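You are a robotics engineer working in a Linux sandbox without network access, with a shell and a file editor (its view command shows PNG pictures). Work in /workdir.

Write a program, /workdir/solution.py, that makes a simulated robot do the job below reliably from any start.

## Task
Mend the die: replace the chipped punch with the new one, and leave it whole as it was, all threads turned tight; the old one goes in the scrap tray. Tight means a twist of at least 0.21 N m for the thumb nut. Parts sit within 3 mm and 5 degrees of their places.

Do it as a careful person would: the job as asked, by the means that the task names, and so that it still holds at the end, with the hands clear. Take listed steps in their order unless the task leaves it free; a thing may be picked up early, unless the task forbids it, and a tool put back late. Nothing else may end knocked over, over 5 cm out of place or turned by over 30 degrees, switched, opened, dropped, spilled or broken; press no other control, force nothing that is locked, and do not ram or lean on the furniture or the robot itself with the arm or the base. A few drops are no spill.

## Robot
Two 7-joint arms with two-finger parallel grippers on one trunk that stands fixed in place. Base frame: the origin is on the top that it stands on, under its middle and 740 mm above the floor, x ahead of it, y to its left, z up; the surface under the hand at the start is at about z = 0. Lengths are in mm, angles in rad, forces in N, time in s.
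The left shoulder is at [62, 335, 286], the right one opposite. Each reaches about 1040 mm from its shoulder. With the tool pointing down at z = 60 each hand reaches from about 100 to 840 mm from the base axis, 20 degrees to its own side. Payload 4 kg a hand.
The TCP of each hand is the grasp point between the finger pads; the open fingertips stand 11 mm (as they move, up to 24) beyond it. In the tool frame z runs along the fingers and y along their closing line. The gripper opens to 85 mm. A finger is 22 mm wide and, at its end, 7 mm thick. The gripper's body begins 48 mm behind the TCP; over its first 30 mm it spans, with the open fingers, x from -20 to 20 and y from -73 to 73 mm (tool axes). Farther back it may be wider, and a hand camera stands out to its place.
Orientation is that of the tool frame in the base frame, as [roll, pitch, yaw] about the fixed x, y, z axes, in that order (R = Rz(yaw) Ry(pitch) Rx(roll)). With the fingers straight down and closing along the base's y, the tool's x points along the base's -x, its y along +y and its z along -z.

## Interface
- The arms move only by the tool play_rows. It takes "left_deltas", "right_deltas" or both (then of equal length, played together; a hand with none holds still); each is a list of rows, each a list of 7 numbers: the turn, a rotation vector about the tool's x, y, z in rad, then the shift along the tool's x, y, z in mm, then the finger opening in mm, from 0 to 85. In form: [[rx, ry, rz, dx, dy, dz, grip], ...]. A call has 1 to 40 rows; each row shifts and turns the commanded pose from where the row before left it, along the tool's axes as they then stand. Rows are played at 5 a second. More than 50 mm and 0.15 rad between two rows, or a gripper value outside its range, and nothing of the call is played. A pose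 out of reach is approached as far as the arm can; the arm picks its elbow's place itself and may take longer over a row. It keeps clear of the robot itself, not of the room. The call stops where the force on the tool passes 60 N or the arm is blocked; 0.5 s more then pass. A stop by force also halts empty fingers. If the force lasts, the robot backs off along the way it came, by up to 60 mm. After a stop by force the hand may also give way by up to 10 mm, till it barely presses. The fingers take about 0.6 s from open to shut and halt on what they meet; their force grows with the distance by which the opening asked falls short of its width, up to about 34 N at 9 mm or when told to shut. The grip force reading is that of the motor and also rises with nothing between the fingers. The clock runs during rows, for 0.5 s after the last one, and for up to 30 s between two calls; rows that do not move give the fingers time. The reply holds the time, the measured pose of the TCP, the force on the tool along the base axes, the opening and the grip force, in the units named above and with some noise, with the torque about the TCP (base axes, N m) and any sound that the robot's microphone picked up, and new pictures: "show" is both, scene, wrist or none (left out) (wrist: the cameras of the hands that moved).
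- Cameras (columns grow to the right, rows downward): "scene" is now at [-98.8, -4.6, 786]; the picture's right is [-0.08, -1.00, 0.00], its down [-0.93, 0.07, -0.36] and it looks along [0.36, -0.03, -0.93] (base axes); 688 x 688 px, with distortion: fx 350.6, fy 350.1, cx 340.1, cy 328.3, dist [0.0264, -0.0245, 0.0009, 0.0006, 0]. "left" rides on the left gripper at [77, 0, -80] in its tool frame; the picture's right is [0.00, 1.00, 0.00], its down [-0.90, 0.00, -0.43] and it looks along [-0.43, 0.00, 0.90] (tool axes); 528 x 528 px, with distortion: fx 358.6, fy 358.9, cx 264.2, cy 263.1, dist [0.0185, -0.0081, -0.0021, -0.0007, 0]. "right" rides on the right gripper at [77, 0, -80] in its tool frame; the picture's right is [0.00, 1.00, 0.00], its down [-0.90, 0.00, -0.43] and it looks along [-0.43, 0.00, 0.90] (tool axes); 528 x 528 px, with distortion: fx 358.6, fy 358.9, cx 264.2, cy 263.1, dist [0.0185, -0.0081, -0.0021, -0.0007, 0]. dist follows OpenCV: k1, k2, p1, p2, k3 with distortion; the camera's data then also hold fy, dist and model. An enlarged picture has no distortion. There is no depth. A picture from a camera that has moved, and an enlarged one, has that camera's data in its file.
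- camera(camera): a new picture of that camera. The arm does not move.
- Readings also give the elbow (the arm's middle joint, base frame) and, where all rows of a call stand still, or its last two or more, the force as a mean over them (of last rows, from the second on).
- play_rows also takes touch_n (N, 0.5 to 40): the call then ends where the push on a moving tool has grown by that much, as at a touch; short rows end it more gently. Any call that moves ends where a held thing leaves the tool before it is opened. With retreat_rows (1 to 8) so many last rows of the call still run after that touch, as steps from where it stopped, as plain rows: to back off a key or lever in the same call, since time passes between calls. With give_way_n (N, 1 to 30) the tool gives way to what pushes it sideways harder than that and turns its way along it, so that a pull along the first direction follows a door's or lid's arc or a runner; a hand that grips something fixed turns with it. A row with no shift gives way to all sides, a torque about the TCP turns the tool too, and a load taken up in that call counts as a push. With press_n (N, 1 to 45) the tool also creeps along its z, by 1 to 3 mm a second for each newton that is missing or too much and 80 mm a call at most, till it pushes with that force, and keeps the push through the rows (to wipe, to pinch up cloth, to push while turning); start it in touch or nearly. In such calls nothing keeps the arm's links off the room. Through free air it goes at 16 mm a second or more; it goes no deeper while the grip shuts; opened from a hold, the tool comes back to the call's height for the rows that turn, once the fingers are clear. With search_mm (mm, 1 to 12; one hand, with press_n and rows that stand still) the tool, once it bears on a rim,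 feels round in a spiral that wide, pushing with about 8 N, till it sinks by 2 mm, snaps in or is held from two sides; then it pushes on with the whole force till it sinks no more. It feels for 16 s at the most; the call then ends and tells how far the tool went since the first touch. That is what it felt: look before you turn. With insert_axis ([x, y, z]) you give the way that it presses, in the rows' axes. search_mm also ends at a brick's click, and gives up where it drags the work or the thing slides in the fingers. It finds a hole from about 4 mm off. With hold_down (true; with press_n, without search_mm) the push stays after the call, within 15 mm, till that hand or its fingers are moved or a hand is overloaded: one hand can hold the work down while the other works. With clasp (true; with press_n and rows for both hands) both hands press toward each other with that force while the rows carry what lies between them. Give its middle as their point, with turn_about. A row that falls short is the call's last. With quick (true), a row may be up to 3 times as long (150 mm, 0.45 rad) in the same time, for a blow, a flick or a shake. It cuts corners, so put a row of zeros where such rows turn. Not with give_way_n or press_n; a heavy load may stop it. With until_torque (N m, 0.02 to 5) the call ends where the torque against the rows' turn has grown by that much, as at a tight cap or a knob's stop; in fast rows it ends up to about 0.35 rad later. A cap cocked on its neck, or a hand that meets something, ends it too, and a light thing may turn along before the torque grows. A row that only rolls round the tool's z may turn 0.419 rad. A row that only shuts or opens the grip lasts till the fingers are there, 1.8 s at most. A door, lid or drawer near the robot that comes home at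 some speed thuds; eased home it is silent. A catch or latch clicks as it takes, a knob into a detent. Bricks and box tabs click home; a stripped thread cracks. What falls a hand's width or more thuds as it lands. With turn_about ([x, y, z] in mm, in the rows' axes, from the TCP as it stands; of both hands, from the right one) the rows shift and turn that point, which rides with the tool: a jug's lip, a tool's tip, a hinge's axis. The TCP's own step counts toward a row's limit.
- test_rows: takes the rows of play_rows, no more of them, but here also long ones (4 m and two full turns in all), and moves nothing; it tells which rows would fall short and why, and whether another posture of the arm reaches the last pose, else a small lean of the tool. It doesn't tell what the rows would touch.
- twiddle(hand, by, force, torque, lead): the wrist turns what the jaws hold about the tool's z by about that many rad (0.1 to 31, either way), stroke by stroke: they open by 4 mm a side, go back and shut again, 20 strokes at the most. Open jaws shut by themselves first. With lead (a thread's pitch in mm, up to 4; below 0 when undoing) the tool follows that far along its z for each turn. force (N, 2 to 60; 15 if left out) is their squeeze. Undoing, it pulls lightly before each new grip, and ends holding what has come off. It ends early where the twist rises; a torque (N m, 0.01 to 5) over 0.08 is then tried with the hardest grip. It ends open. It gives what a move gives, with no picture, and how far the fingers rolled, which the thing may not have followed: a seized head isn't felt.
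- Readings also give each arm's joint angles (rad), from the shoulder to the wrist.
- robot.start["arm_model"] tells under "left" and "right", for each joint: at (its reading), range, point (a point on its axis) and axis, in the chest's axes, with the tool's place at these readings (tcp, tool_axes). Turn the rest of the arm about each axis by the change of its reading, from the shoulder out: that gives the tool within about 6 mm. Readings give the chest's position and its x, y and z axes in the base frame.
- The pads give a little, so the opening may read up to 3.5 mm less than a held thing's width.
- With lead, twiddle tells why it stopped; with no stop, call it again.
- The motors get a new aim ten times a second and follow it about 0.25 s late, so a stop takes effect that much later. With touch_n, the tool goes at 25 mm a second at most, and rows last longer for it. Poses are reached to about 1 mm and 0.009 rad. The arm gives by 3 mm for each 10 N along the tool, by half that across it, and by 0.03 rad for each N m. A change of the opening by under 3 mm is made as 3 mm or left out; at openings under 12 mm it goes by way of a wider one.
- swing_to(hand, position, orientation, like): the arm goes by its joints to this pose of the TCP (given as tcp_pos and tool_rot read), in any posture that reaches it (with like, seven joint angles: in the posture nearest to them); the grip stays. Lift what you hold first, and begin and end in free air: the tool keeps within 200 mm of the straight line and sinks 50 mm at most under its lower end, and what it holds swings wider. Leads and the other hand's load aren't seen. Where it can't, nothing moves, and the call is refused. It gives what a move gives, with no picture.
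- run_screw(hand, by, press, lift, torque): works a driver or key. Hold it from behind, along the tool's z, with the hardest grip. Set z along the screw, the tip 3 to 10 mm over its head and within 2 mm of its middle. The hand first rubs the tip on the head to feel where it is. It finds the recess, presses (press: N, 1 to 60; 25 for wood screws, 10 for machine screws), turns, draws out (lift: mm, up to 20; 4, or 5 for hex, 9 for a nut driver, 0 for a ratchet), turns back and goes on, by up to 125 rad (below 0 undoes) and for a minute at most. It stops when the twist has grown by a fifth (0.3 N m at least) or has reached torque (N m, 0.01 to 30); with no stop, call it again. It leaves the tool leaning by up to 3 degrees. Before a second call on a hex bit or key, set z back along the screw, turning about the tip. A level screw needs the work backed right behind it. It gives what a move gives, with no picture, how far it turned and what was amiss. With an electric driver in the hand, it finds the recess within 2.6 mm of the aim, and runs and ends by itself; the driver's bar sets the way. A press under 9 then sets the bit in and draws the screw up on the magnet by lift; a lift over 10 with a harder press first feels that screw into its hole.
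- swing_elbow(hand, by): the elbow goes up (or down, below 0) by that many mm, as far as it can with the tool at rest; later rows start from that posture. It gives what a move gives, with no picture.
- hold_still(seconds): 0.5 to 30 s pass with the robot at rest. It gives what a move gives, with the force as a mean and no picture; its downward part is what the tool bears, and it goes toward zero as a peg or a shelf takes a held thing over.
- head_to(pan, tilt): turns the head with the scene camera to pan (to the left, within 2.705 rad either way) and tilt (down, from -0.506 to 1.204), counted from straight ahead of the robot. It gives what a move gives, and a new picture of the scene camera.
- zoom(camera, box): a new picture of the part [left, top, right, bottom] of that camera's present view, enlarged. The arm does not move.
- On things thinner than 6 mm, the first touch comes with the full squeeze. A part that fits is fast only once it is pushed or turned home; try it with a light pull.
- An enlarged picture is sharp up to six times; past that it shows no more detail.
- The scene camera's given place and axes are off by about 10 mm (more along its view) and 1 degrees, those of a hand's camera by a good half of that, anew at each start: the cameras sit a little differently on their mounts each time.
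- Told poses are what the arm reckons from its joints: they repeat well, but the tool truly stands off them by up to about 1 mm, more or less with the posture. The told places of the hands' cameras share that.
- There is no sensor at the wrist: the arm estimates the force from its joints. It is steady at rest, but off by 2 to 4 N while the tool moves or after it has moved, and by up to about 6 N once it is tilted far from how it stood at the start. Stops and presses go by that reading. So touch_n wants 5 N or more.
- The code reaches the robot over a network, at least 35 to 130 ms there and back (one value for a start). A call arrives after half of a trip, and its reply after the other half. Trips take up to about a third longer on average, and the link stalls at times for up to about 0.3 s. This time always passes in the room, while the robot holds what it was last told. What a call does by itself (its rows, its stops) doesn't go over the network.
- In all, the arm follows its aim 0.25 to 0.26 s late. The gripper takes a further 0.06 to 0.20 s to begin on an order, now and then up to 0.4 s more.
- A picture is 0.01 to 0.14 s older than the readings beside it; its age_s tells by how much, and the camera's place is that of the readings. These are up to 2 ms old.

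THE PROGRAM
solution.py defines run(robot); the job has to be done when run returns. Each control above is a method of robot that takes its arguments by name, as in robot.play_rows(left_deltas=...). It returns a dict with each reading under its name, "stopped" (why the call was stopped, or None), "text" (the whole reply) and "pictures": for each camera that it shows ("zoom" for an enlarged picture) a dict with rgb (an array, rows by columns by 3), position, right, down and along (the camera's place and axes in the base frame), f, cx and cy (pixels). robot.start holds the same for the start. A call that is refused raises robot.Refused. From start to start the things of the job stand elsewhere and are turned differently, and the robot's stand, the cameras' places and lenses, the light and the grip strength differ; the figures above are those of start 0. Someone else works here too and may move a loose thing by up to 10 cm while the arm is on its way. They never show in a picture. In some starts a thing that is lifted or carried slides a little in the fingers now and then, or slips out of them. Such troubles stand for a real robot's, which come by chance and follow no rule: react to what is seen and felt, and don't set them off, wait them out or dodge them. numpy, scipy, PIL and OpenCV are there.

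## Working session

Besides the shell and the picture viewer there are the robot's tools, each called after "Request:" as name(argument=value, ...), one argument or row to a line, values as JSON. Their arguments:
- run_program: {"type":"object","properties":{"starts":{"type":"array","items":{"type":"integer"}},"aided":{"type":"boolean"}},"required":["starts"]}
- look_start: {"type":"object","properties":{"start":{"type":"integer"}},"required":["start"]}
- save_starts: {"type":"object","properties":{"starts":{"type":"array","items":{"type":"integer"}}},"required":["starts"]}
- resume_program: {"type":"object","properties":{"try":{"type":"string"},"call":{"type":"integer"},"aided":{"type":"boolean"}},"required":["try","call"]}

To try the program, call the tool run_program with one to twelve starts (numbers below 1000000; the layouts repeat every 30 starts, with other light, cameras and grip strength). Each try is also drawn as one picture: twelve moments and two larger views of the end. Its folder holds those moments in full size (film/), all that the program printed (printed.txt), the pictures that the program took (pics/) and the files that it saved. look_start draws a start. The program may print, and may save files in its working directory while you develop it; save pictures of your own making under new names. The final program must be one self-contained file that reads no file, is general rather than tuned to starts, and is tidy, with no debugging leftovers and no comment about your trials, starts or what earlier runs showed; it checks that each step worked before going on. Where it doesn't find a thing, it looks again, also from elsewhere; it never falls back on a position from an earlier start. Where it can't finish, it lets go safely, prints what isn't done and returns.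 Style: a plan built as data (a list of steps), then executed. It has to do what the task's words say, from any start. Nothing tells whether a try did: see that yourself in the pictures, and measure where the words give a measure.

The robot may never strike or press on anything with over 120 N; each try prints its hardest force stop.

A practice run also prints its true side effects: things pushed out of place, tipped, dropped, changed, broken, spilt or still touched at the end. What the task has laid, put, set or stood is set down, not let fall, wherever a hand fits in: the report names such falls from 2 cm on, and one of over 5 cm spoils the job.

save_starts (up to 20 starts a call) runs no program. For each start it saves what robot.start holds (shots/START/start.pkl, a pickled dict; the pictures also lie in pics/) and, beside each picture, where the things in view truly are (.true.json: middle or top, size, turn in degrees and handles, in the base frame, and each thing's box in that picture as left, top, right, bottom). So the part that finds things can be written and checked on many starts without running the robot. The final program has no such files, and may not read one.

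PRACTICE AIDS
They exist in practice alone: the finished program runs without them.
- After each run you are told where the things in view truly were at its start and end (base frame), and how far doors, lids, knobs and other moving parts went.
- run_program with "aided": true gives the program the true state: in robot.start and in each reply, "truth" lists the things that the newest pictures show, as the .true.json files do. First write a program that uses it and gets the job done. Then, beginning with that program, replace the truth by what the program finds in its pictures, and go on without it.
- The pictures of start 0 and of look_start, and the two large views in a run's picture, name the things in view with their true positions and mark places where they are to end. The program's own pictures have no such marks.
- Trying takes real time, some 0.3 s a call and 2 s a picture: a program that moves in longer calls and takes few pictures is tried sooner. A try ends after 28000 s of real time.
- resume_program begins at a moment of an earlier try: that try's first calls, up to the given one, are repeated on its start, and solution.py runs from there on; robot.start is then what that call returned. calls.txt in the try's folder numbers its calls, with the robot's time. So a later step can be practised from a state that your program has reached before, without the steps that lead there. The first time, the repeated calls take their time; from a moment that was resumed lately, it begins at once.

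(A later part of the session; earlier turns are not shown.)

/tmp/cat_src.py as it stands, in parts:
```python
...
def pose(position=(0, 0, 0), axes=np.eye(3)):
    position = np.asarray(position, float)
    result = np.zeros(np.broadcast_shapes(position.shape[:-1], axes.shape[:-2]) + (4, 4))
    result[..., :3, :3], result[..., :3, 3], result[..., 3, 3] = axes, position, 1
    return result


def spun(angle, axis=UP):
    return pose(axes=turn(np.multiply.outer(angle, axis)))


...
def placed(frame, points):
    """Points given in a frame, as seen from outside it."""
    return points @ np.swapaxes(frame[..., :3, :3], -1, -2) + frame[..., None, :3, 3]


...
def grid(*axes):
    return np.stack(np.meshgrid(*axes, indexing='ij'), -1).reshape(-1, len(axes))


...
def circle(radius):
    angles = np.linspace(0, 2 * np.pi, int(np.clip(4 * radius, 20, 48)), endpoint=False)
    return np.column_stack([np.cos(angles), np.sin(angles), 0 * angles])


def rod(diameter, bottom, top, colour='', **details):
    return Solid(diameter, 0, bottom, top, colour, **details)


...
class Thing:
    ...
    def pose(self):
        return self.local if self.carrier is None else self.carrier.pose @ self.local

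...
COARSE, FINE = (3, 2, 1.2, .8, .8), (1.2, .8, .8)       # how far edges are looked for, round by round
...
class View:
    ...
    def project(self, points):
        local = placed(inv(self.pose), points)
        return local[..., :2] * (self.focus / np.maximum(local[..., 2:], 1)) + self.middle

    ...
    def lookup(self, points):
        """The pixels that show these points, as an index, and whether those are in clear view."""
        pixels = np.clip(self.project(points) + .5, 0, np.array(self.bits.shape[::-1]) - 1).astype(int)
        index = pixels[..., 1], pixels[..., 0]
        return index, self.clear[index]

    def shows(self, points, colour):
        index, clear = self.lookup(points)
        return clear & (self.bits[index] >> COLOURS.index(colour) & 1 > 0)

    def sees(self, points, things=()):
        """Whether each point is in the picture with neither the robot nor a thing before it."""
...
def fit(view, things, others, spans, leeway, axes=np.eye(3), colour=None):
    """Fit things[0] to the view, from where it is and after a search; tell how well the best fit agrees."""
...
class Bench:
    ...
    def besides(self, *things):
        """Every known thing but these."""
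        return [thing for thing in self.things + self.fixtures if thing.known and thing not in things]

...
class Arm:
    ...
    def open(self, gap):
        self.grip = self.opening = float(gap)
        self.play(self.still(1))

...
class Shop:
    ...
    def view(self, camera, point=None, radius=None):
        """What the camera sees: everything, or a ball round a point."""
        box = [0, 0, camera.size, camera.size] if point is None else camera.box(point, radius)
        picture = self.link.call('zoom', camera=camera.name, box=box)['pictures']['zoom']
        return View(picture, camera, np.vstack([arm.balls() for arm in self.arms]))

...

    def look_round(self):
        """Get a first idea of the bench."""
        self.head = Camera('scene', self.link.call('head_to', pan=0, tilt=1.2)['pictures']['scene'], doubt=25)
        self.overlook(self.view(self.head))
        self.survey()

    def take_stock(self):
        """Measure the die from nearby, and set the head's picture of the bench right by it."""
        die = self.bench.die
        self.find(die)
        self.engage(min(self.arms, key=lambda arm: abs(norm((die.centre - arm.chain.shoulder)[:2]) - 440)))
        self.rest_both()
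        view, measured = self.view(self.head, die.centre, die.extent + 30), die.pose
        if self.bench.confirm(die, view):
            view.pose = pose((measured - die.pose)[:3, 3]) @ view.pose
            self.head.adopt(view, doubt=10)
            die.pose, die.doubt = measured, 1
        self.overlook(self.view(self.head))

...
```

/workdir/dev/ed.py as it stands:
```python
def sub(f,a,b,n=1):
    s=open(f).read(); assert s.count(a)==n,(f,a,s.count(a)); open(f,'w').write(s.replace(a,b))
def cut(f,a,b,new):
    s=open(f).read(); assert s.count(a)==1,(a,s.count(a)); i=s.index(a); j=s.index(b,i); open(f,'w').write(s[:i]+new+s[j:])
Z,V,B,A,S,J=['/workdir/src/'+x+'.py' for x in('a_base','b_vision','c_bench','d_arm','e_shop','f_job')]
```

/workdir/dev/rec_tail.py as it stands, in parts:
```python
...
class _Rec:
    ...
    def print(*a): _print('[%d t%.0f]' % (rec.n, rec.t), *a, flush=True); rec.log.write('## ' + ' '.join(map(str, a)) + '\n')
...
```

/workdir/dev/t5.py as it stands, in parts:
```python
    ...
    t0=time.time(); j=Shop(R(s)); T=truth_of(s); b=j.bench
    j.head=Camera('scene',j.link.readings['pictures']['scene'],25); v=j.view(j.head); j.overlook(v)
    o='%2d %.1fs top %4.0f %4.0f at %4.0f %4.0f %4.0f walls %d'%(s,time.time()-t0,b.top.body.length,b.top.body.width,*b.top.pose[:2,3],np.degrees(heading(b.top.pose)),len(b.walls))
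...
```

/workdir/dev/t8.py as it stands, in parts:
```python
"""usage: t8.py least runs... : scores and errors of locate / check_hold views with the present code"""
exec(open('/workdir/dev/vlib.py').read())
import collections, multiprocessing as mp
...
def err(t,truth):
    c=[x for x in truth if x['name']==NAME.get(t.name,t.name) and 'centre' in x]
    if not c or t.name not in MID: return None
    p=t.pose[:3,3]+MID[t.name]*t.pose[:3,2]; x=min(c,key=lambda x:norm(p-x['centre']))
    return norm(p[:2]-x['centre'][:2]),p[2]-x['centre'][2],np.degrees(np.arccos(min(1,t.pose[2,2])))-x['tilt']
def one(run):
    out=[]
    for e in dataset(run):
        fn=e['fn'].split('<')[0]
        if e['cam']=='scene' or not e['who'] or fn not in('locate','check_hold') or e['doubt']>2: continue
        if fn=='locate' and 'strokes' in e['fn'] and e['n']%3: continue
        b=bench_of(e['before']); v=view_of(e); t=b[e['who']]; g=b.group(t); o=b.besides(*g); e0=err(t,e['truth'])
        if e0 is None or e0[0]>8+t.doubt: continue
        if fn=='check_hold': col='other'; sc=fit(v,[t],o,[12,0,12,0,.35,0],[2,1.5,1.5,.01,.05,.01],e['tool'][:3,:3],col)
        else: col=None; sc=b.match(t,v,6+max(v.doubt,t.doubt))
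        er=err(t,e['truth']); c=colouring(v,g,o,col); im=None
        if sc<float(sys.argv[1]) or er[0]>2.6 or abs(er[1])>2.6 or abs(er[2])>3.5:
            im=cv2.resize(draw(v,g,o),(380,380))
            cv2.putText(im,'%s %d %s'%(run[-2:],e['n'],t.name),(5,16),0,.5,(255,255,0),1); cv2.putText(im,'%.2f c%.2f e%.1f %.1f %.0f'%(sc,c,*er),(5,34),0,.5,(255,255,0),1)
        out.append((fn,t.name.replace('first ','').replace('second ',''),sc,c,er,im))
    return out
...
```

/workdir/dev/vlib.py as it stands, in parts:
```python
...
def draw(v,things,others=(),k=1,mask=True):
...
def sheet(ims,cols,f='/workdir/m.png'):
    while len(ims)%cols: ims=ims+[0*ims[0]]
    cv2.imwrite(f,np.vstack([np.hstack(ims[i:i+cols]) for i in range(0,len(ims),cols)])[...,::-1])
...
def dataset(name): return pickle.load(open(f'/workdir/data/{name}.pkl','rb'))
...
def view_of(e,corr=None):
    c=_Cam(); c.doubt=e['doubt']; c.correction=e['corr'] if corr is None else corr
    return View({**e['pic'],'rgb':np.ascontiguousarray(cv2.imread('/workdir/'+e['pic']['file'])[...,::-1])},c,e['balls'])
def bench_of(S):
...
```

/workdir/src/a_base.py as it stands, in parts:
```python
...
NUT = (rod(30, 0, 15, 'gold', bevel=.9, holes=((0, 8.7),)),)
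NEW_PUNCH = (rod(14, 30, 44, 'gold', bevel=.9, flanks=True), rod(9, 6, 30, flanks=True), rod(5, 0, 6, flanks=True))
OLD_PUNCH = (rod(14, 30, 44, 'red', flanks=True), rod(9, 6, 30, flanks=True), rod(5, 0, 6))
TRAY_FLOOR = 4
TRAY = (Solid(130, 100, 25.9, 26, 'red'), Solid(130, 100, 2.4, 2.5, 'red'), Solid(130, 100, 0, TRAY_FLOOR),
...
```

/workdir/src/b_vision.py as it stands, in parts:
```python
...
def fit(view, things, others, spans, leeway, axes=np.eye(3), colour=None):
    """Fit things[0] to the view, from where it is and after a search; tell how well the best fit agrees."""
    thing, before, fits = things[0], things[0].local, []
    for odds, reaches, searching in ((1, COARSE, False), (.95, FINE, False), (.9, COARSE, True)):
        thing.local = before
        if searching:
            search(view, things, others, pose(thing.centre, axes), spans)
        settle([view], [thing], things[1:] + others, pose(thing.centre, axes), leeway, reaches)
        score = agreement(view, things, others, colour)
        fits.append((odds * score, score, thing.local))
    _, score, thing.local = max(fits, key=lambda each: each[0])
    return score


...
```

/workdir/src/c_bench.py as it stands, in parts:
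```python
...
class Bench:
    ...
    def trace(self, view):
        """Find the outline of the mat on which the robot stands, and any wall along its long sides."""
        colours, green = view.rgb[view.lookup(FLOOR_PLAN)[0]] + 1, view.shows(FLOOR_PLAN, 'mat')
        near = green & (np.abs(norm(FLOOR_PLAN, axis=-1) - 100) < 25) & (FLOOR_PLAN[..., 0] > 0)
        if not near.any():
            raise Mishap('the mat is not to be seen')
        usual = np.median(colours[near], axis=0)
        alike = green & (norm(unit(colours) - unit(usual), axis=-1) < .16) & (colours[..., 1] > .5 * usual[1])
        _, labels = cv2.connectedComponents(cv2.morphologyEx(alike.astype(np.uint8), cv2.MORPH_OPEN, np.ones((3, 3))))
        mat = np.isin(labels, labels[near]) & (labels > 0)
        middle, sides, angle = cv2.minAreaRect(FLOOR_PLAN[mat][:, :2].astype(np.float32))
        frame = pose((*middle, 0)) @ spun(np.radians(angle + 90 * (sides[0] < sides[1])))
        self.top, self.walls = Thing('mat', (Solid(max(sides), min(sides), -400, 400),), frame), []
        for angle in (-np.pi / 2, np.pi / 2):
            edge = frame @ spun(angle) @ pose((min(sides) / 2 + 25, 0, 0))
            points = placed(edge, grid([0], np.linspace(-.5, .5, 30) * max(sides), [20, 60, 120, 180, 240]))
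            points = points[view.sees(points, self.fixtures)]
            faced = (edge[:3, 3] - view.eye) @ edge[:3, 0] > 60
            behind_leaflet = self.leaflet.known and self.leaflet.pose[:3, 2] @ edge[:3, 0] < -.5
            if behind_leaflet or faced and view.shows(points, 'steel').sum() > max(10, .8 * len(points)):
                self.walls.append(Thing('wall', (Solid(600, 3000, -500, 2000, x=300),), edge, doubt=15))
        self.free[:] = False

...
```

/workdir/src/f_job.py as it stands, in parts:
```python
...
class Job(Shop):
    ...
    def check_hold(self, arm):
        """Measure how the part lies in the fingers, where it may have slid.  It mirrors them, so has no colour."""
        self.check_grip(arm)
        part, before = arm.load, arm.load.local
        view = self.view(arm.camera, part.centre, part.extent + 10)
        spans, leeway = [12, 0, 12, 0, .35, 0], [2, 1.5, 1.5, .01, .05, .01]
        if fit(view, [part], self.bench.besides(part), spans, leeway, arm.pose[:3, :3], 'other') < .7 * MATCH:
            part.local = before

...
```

```bash
cd /workdir; cat > /tmp/e.py <<'E'
exec(open('dev/ed.py').read())
cut(Z,"NEW_PUNCH = (","TRAY_FLOOR =","""PUNCH_STEM = (rod(9, 11, 30, flanks=True), rod(5, 0, 11, flanks=True))
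NEW_PUNCH = (rod(14, 30, 44, 'gold', bevel=.9, flanks=True), *PUNCH_STEM)
OLD_PUNCH = (rod(14, 30, 44, 'red', flanks=True), *PUNCH_STEM)
""")
sub(V,"(.9, COARSE, True)","(.85, COARSE, True)")
sub(J,"[12, 0, 12, 0, .35, 0], [2, 1.5, 1.5, .01, .05, .01]","[6, 0, 8, 0, .2, 0], [2, 1.5, 1.5, .01, .04, .01]")
sub('dev/t8.py',"[12,0,12,0,.35,0],[2,1.5,1.5,.01,.05,.01]","[6,0,8,0,.2,0],[2,1.5,1.5,.01,.04,.01]")
E
python3 /tmp/e.py; export OMP_NUM_THREADS=1 OPENBLAS_NUM_THREADS=1; time python3 dev/t8.py .62 $(ls data | grep '^01[46]' | sed 's/.pkl//'); sed -i "s/j.overlook(v)$/j.overlook(v); j.overlook(v)/" dev/t5.py; python3 dev/t5.py | cut -c1-150
```

```text
check_hold backing plate     108 score [0.73 0.77 0.9 ] col [1. 1. 1.] xy [1.07 3.   3.1 ] z [0.66 1.48] tilt [0.39 1.29]
check_hold chipped punch      52 score [0.7  0.74 0.87] col [1. 1. 1.] xy [1.67 5.14 6.33] z [ 0.67 10.49] tilt [0.49 4.29]
check_hold new punch          68 score [0.81 0.81 0.96] col [1. 1. 1.] xy [1.27 3.44 4.37] z [ 0.35 14.6 ] tilt [0.58 5.41]
check_hold nut               291 score [0.75 0.89 1.  ] col [1. 1. 1.] xy [1.19 2.36 3.44] z [0.3  1.71] tilt [0.47 1.  ]
check_hold shank plate       104 score [0.86 0.87 0.97] col [0.97 0.97 1.  ] xy [1.26 2.49 2.69] z [0.32 1.49] tilt [0.22 0.84]
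locate backing plate          99 score [0.79 0.83 1.  ] col [0.96 0.96 1.  ] xy [1.09 2.9  3.23] z [0.   0.44] tilt [0. 0.]
locate chipped punch          50 score [0.8  0.8  0.96] col [1. 1. 1.] xy [1.14 2.16 2.41] z [0.09 0.26] tilt [0. 2.]
locate die                   150 score [0.33 0.52 0.96] col [0.54 0.63 1.  ] xy [1.16 2.6  2.87] z [0. 0.] tilt [0. 0.]
locate new punch              63 score [0.65 0.69 0.92] col [0.71 0.89 1.  ] xy [1.08 2.76 3.45] z [0.   0.63] tilt [0.   0.49]
locate nut                   420 score [0.84 0.9  1.  ] col [1. 1. 1.] xy [1.05 2.35 3.37] z [0.65 4.24] tilt [0. 0.]
locate scrap tray             17 score [0.87 0.88 0.96] col [0.97 0.98 1.  ] xy [0.99 2.12 2.22] z [0. 0.] tilt [0. 0.]
locate shank plate            93 score [0.86 0.87 0.98] col [1. 1. 1.] xy [1.07 2.2  2.48] z [0.3  0.97] tilt [0. 0.]
48
 0 8.7s top 1105  666 at  287  -39  179 walls 1 |   -3    1 ag 0.84   |  -33   11 ag 0.53   |   -7   10 ag 0.65   |  217 -245 ag 1.00 ?
 1 6.9s top 1146  675 at  325 -195 -134 walls 1 |   10   -6 ag 0.96   |  -15  -17 ag 0.69   | none               |  427 -375 ag 1.00 ?
 2 7.7s top 1118  671 at  -28 -111 -180 walls 1 |    8   -3 ag 0.91   | -168  -82 ag 0.61 ? |    2   -8 ag 0.67   |   25  100 ag 1.00 ?
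 3 9.1s top 1131  672 at  245 -110 -135 walls 1 |    6    4 ag 0.85   |  -17  -13 ag 0.71   |    3    5 ag 0.80   |  346 -297 ag 1.00 ?
 4 8.9s top 1152  687 at  285  146 -179 walls 1 |   -3    2 ag 0.91   |  -28   -2 ag 0.67   |    0   -7 ag 0.74   |  227  -63 ag 0.81 ?
 5 9.1s top 1111  670 at  281  133 -180 walls 1 |  -15  -14 ag 0.78   |  -39  -20 ag 0.55   |   -6   -7 ag 0.98   |  217  -66 ag 1.00 ?
 6 10.2s top 1145  685 at  298 -142  180 walls 1 |    7    5 ag 0.94   |  -15    4 ag 0.65   |    9    3 ag 0.92   |  235 -355 ag 1.00 ?
 7 7.6s top 1149  669 at  317 -207 -135 walls 1 |    2  -16 ag 0.95   |  -10  -26 ag 0.72   | none               |  416 -387 ag 1.00 ?
 8 8.8s top 1095  683 at  306  -44  179 walls 1 |   14   10 ag 0.93   |   -9   11 ag 0.72   |   12   15 ag 0.97   |  235 -241 ag 1.00 ?
 9 7.9s top 1117  672 at  320 -200 -135 walls 1 |   -0   -5 ag 0.94   |  -14  -21 ag 0.61   |    0   -8 ag 1.00   |  410 -378 ag 1.00 ?
10 6.1s top 1071  675 at  330 -203 -135 walls 1 |   -0    2 ag 0.87   |  -22  -14 ag 0.72   | none               |  410 -369 ag 0.98 ?
11 8.7s top 1163  689 at  -15   -7 -179 walls 1 |   24   -0 ag 0.97   | -147  -72 ag 0.72 ? |   28    5 ag 0.70   |   39  211 ag 0.96 ?
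12 7.2s top 1140  680 at  291 -186 -135 walls 1 |  -15   -1 ag 0.93   |  -39  -19 ag 0.67   |  -11    1 ag 0.99   |  398 -370 ag 1.00 ?
13 7.9s top 1135  680 at  -20 -118  180 walls 1 |   14   -8 ag 0.93   | -188 -142 ag 0.57 ? |   10  -12 ag 0.91   |   31   97 ag 1.00 ?
14 8.6s top 1155  690 at  -55  -88  180 walls 1 |  -12    2 ag 0.95   | -193  -12 ag 0.81 ? |  -12    5 ag 0.82   |    6  115 ag 0.78 ?
15 8.1s top 1103  665 at  293 -183 -135 walls 1 |  -17   -3 ag 0.78   |  -34  -21 ag 0.72   |  -17   12 ag 0.58   |  394 -367 ag 1.00 ?
16 7.5s top 1142  675 at  320 -193 -135 walls 1 |    8   -5 ag 0.96   |  -13  -25 ag 0.78   |   11   -6 ag 1.00   |  421 -376 ag 1.00 ?
17 6.4s top 1141  671 at  307 -206 -135 walls 1 |   -3  -18 ag 0.92   |  -22  -42 ag 0.61   | none               |  409 -390 ag 1.00 ?
18 8.1s top 1145  683 at  -56 -108  180 walls 1 |  -13   -8 ag 0.89   | -196  -86 ag 0.83 ? |  -13   -6 ag 0.70   |    6  103 ag 1.00 ?
19 9.3s top 1137  672 at  304 -193 -134 walls 1 |   -8   -8 ag 0.94   |  -15  -27 ag 0.67   |   -8   -8 ag 1.00   |  403 -378 ag 1.00 ?
20 7.6s top 1097  682 at  272 -129 -134 walls 1 |   11    2 ag 0.94   |  -11  -13 ag 0.67   |   14    1 ag 0.98   |  355 -300 ag 1.00 ?
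21 8.1s top 1125  670 at  -25  -98  180 walls 1 |   13    2 ag 0.94   | -205  -57 ag 0.67 ? |   11   -0 ag 0.70   |   32  109 ag 1.00 ?
22 8.7s top 1151  681 at  255 -198 -136 walls 1 |   11  -10 ag 0.95   |   -2  -28 ag 0.61   |   10  -16 ag 1.00   |  352 -385 ag 1.00 ?
23 8.7s top 1159  680 at  -45 -123  179 walls 0 |  -11  -19 ag 0.97   |   45   13 ag 0.29 ? | none               | none              
24 5.3s top 1103  682 at  311 -184 -135 walls 1 |   -7    3 ag 0.90   |  -19   -7 ag 0.89   | none               |  401 -367 ag 1.00 ?
25 8.0s top 1115  665 at  -42  -88  180 walls 1 |   -2   12 ag 0.93   | -188 -144 ag 0.38 ? |   -5    7 ag 0.67   |   18  116 ag 1.00 ?
26 10.1s top 1117  665 at  288 -183 -135 walls 1 |  -18   -0 ag 0.87   |  -39  -14 ag 0.77   |  -18    1 ag 1.00   |  389 -369 ag 1.00 ?
27 6.1s top 1122  670 at  305 -187 -136 walls 1 |   -4   -1 ag 0.90   |  -19  -29 ag 0.68   | none               |  402 -373 ag 1.00 ?
28 7.5s top 1160  684 at  257 -185 -134 walls 1 |   12    1 ag 0.91   |   -2   -7 ag 0.64   |    5   11 ag 0.92   |  357 -370 ag 0.97 ?
29 7.3s top 1107  656 at  311 -192 -135 walls 1 |    0   -4 ag 0.95   |  -12  -30 ag 0.56   |    1   -3 ag 0.97   |  408 -371 ag 1.00 ?
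real	1m4.853s
user	2m7.232s
sys	0m0.683s
```

```bash
cd /workdir; cat > /tmp/a.py <<'E'
exec(open('/workdir/dev/vlib.py').read())
ims=[]
for run in sorted(x[:-4] for x in os.listdir('data') if x[:3]!='012'):
    E=[e for e in dataset(run) if e['cam']=='scene' and e['fn'].split('<')[0] in('survey','take_stock','look_round') and e['pic']['f']<400]
    e=E[-1]; b=bench_of(e['after']); v=view_of(e); fr=b.top.pose; L,W=b.top.body.length,b.top.body.width; o=run; im=draw(v,[b.leaflet] if b.leaflet.known else [])
    for a in(-np.pi/2,np.pi/2):
        edge=fr@spun(a)@pose((W/2+25,0,0)); P=placed(edge,grid([0],np.linspace(-.5,.5,30)*L,[20,60,120,180,240])); P=P[v.sees(P,b.fixtures)]
        sat=cv2.cvtColor(v.rgb/255,cv2.COLOR_RGB2HSV)[v.lookup(P)[0]][:,1] if len(P) else [0]
        o+=' | n%3d faced %4.0f steel %.2f other %.2f sat %.2f leaf %5.2f'%(len(P),(edge[:3,3]-v.eye)@edge[:3,0],v.shows(P,'steel').mean() if len(P) else 0,v.shows(P,'other').mean() if len(P) else 0,np.median(sat),b.leaflet.pose[:3,2]@edge[:3,0] if b.leaflet.known else 0)
        for p in v.project(P): cv2.circle(im,tuple(np.int32(p)),2,(255,0,0),-1)
    print(o); ims.append(cv2.putText(cv2.resize(im,(330,330),interpolation=cv2.INTER_AREA),run,(4,14),0,.5,(255,255,0),1))
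sheet(ims,6)
E
python3 /tmp/a.py
```

```text
014_start1 | n139 faced  533 steel 0.94 other 0.94 sat 0.07 leaf -0.89 | n 64 faced  195 steel 0.02 other 0.02 sat 0.70 leaf  0.89
014_start14 | n150 faced  420 steel 0.01 other 0.01 sat 0.78 leaf  0.87 | n 89 faced  335 steel 0.89 other 0.92 sat 0.08 leaf -0.87
014_start19 | n136 faced  512 steel 0.93 other 0.94 sat 0.07 leaf -0.89 | n 66 faced  214 steel 0.00 other 0.58 sat 0.67 leaf  0.89
014_start2 | n146 faced  429 steel 0.00 other 0.00 sat 0.80 leaf  0.89 | n 76 faced  291 steel 0.95 other 0.95 sat 0.03 leaf -0.89
014_start23 | n150 faced  416 steel 0.00 other 0.01 sat 0.70 leaf  0.84 | n 81 faced  325 steel 0.86 other 0.95 sat 0.15 leaf -0.84
014_start4 | n149 faced  755 steel 0.94 other 0.94 sat 0.08 leaf -0.87 | n116 faced  -17 steel 0.85 other 0.89 sat 0.07 leaf  0.87
016_start33 | n128 faced  490 steel 0.89 other 0.94 sat 0.17 leaf -0.88 | n 51 faced  211 steel 0.00 other 1.00 sat 0.72 leaf  0.88
016_start35 | n150 faced  780 steel 0.91 other 0.91 sat 0.13 leaf -0.87 | n120 faced  -30 steel 1.00 other 1.00 sat 0.10 leaf  0.87
016_start36 | n150 faced  756 steel 0.93 other 0.93 sat 0.05 leaf -0.89 | n129 faced  -19 steel 0.61 other 0.61 sat 0.22 leaf  0.89
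016_start37 | n135 faced  514 steel 0.96 other 0.97 sat 0.08 leaf -0.85 | n 71 faced  217 steel 0.00 other 0.00 sat 0.83 leaf  0.85
016_start38 | n150 faced  764 steel 0.92 other 0.93 sat 0.11 leaf -0.86 | n137 faced  -29 steel 0.93 other 0.93 sat 0.08 leaf  0.86
016_start39 | n141 faced  541 steel 0.94 other 0.94 sat 0.12 leaf -0.88 | n 61 faced  191 steel 0.00 other 0.34 sat 0.75 leaf  0.88
016_start42 | n141 faced  531 steel 0.94 other 0.94 sat 0.11 leaf -0.89 | n 49 faced  203 steel 0.06 other 0.06 sat 0.81 leaf  0.89
016_start44 | n144 faced  403 steel 0.00 other 0.00 sat 0.74 leaf  0.88 | n 98 faced  320 steel 0.95 other 0.95 sat 0.03 leaf -0.88
016_start48 | n144 faced  420 steel 0.00 other 0.17 sat 0.79 leaf  0.89 | n105 faced  300 steel 0.75 other 0.93 sat 0.19 leaf -0.89
016_start49 | n141 faced  528 steel 0.94 other 0.94 sat 0.07 leaf -0.89 | n 63 faced  197 steel 0.00 other 0.00 sat 0.68 leaf  0.89
016_start55 | n150 faced  424 steel 0.00 other 0.00 sat 0.78 leaf  0.86 | n 71 faced  300 steel 0.80 other 0.94 sat 0.11 leaf -0.86
016_start56 | n136 faced  517 steel 0.96 other 0.96 sat 0.08 leaf -0.85 | n 70 faced  220 steel 0.00 other 0.00 sat 0.69 leaf  0.85
```

View /workdir/m.png

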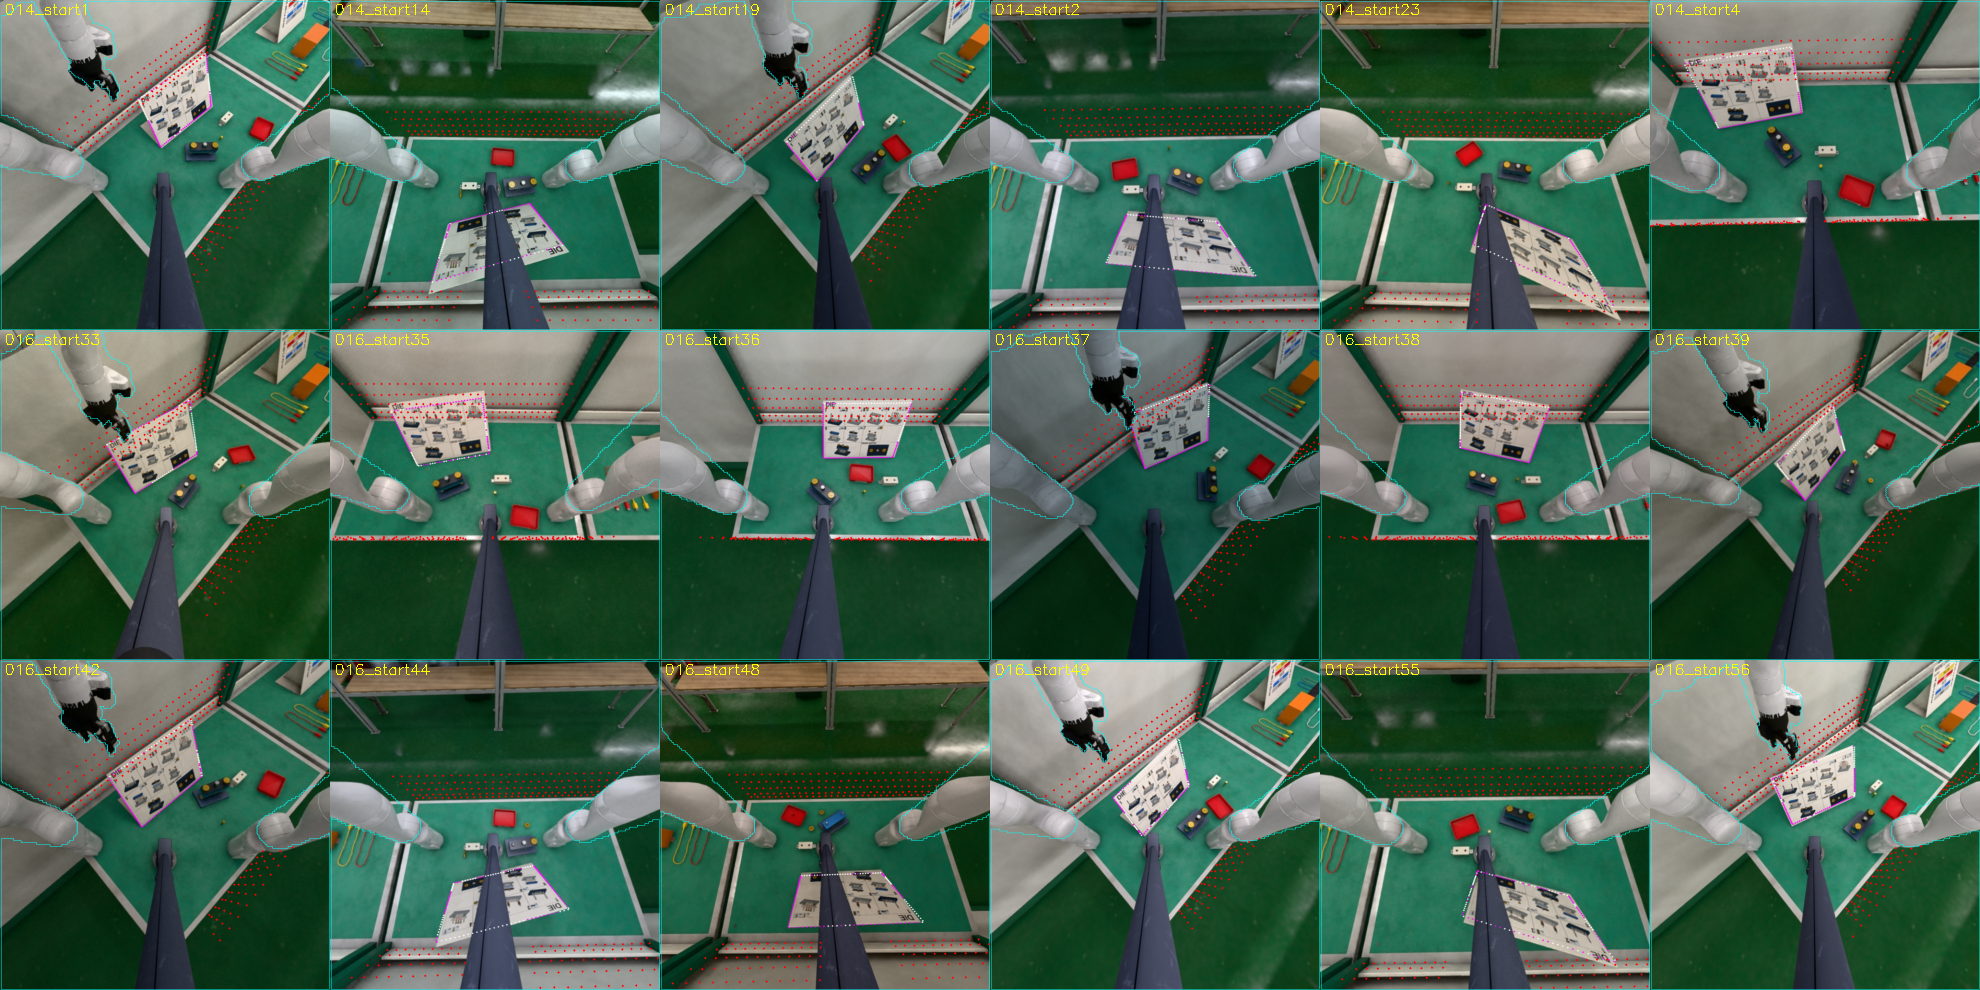

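```bash
cd /workdir; cat > /tmp/e.py <<'E'
exec(open('dev/ed.py').read())
sub(B,"""            behind_leaflet = self.leaflet.known and self.leaflet.pose[:3, 2] @ edge[:3, 0] < -.5
            if behind_leaflet or faced and view.shows(points, 'steel').sum() > max(10, .8 * len(points)):""","""            if faced and view.shows(points, 'steel').sum() > max(10, .4 * len(points)):""")
E
python3 /tmp/e.py; cat > /tmp/a.py <<'E'
exec(open('/workdir/dev/t8.py').read().split('def one')[0])
for run in sorted(x[:-4] for x in os.listdir('data') if x[:3]!='012'):
    local=None; o_=''
    for e in dataset(run):
        if not e['fn'].startswith('check_hold') or 'punch' not in e['who']: continue
        b=bench_of(e['before']); t=b[e['who']]; v=view_of(e)
        if 'lower' in e['fn'] and local is not None: t.pose=e['tool']@local
        else: o_+=' | %s lean %.0f'%(t.name[:3],np.degrees(np.arcsin(e['tool'][2,0])))
        e0=err(t,e['truth'])
        if e0 is None: continue
        sc=fit(v,[t],b.besides(t),[6,0,8,0,.2,0],[2,1.5,1.5,.01,.04,.01],e['tool'][:3,:3],'other'); local=inv(e['tool'])@t.pose
        er=err(t,e['truth'])
        if 'lower' not in e['fn']: o_+=' (%.1f %.1f %.0f)'%e0
        last=' %.1f %.1f %.0f;'%er
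        if o_.count(';')<8: o_+=last
    print(run[-7:],o_)
E
python3 /tmp/a.py | cut -c1-230
```

```text
_start1  | chi lean -16 (1.8 0.6 0) 2.5 0.2 0; 2.4 -0.6 0; 2.1 -0.5 0; | new lean -0 (0.7 -0.3 -1) 0.6 -0.2 -0; 0.5 0.1 -1; 0.8 -0.5 -1;
start14  | chi lean 0 (1.9 0.0 0) 2.5 -0.7 0; 2.3 -1.7 0; 2.5 -2.1 0; | new lean 30 (0.5 -0.2 -0) 0.3 0.8 1; | new lean 30 (0.2 0.4 1) 0.2 0.4 1; | new lean 30 (0.1 0.1 1) 0.1 0.4 1; | new lean 30 (0.1 0.1 1) 0.1 0.4 1; | new lean
start19  | chi lean 15 (0.6 -0.8 -2) 0.6 -0.9 -2; 2.1 -0.5 -0; 2.2 -0.7 0;
_start2  | chi lean -15 (0.3 -0.0 0) 0.4 -0.2 0; | chi lean -15 (0.6 -0.1 -1) 1.2 0.0 -0; 2.0 -0.8 0; 3.3 -1.0 1; | new lean -0 (1.8 0.1 0) 1.8 0.1 1; 1.6 0.1 0; 1.1 -0.1 -0;
start23  | chi lean 0 (0.5 0.1 -1) 1.6 -0.7 -1; 1.9 -1.6 -1; 1.7 -2.0 0; | new lean -15 (2.3 -0.5 -1) 2.2 0.1 -0; 1.6 0.5 -1; 1.7 1.2 -1;
_start4  | chi lean 0 (0.9 -0.3 0) 1.5 -0.7 0; 1.9 -1.5 -0; 1.7 -1.1 0; | new lean -0 (0.8 -0.6 -1) 1.1 -0.2 -0; 0.6 0.5 -1; 0.9 0.4 -1;
start33  | chi lean -0 (1.0 -0.4 0) 1.1 -0.6 0; 1.8 -0.6 -0; 0.9 -0.5 0; | new lean 15 (1.7 -0.2 -1) 1.3 0.2 -0; | new lean 15 (2.1 -0.1 -1) 2.0 -0.0 -0; | new lean 15 (2.1 -0.1 -1) 1.9 -0.1 -0; | new lean 15 (2.1 0.9 -1) 1.9 1.4 
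start35  | chi lean -15 (0.7 -0.4 -1) 1.1 -0.6 -1; 1.7 -0.6 0; 1.5 -1.1 -0; | new lean 0 (0.5 0.1 -1) 0.4 0.4 -0; 1.6 0.0 -0; 0.5 0.1 -1;
start36  | chi lean 0 (1.6 -0.3 0) 2.4 -0.9 0; 2.0 -1.2 -0; 2.3 -1.2 -1; | new lean 0 (1.2 -0.0 -2) 1.2 0.1 -1; 1.4 0.2 -0; 1.5 0.7 -0;
start37  | chi lean -15 (0.5 -0.5 -1) 0.5 -0.6 -1; 1.6 -0.3 -1; 2.0 -0.4 -0; | new lean -15 (1.3 -0.4 -1) 1.1 0.1 -0; 0.9 0.7 -1; 0.3 0.5 -1;
start38  | chi lean 0 (1.0 -0.0 0) 1.6 -0.4 0; 1.3 -0.2 0; 2.3 -0.3 -0; | new lean -0 (1.3 0.1 -1) 1.7 0.6 -0; 1.8 0.6 -1; 1.7 0.3 -1;
start39  | chi lean -15 (0.7 0.6 0) 0.9 0.7 1; 0.8 0.6 1; 0.8 -0.1 -0; | new lean -30 (1.4 0.5 -1) 1.6 0.4 -0; 1.3 0.8 0; 1.3 0.4 -1;
start42  | chi lean 0 (0.9 0.2 0) 2.5 -0.1 0; 2.0 -0.9 -1; 2.7 -1.4 -0; | new lean 0 (3.5 0.3 -1) 3.7 0.3 -0; 3.0 0.3 -0; 2.9 -0.3 -0;
start44 
start48  | chi lean 0 (0.6 0.5 0) 0.4 0.0 1; 1.0 -0.9 -1; 1.6 -1.6 -0; | new lean -15 (1.9 -0.4 -1) 2.2 -0.1 -0; 2.2 0.1 -1; 1.9 -0.3 -1;
start49  | chi lean 15 (0.6 -0.1 -1) 0.7 -0.2 -0; 0.8 -0.8 -0; 1.3 -1.2 -1; | new lean 30 (0.4 -0.6 -2) 1.1 -0.8 -1; 0.9 -0.2 -2; 0.6 0.3 -2;
start55  | chi lean 1 (1.2 -0.3 0) 1.7 -0.6 1; 1.7 -1.6 0; 1.5 -1.2 -0; | new lean 0 (0.3 0.4 -1) 0.6 0.4 -0; 0.7 0.6 -1; 1.2 1.0 -1;
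start56  | chi lean -30 (1.3 -0.6 -2) 0.8 -0.1 -2; 0.9 0.3 -2; 0.4 0.8 -2; | new lean -15 (1.4 -0.2 -1) 0.8 -0.1 -0; 1.1 -0.5 -1; 0.8 -0.2 -1;
```

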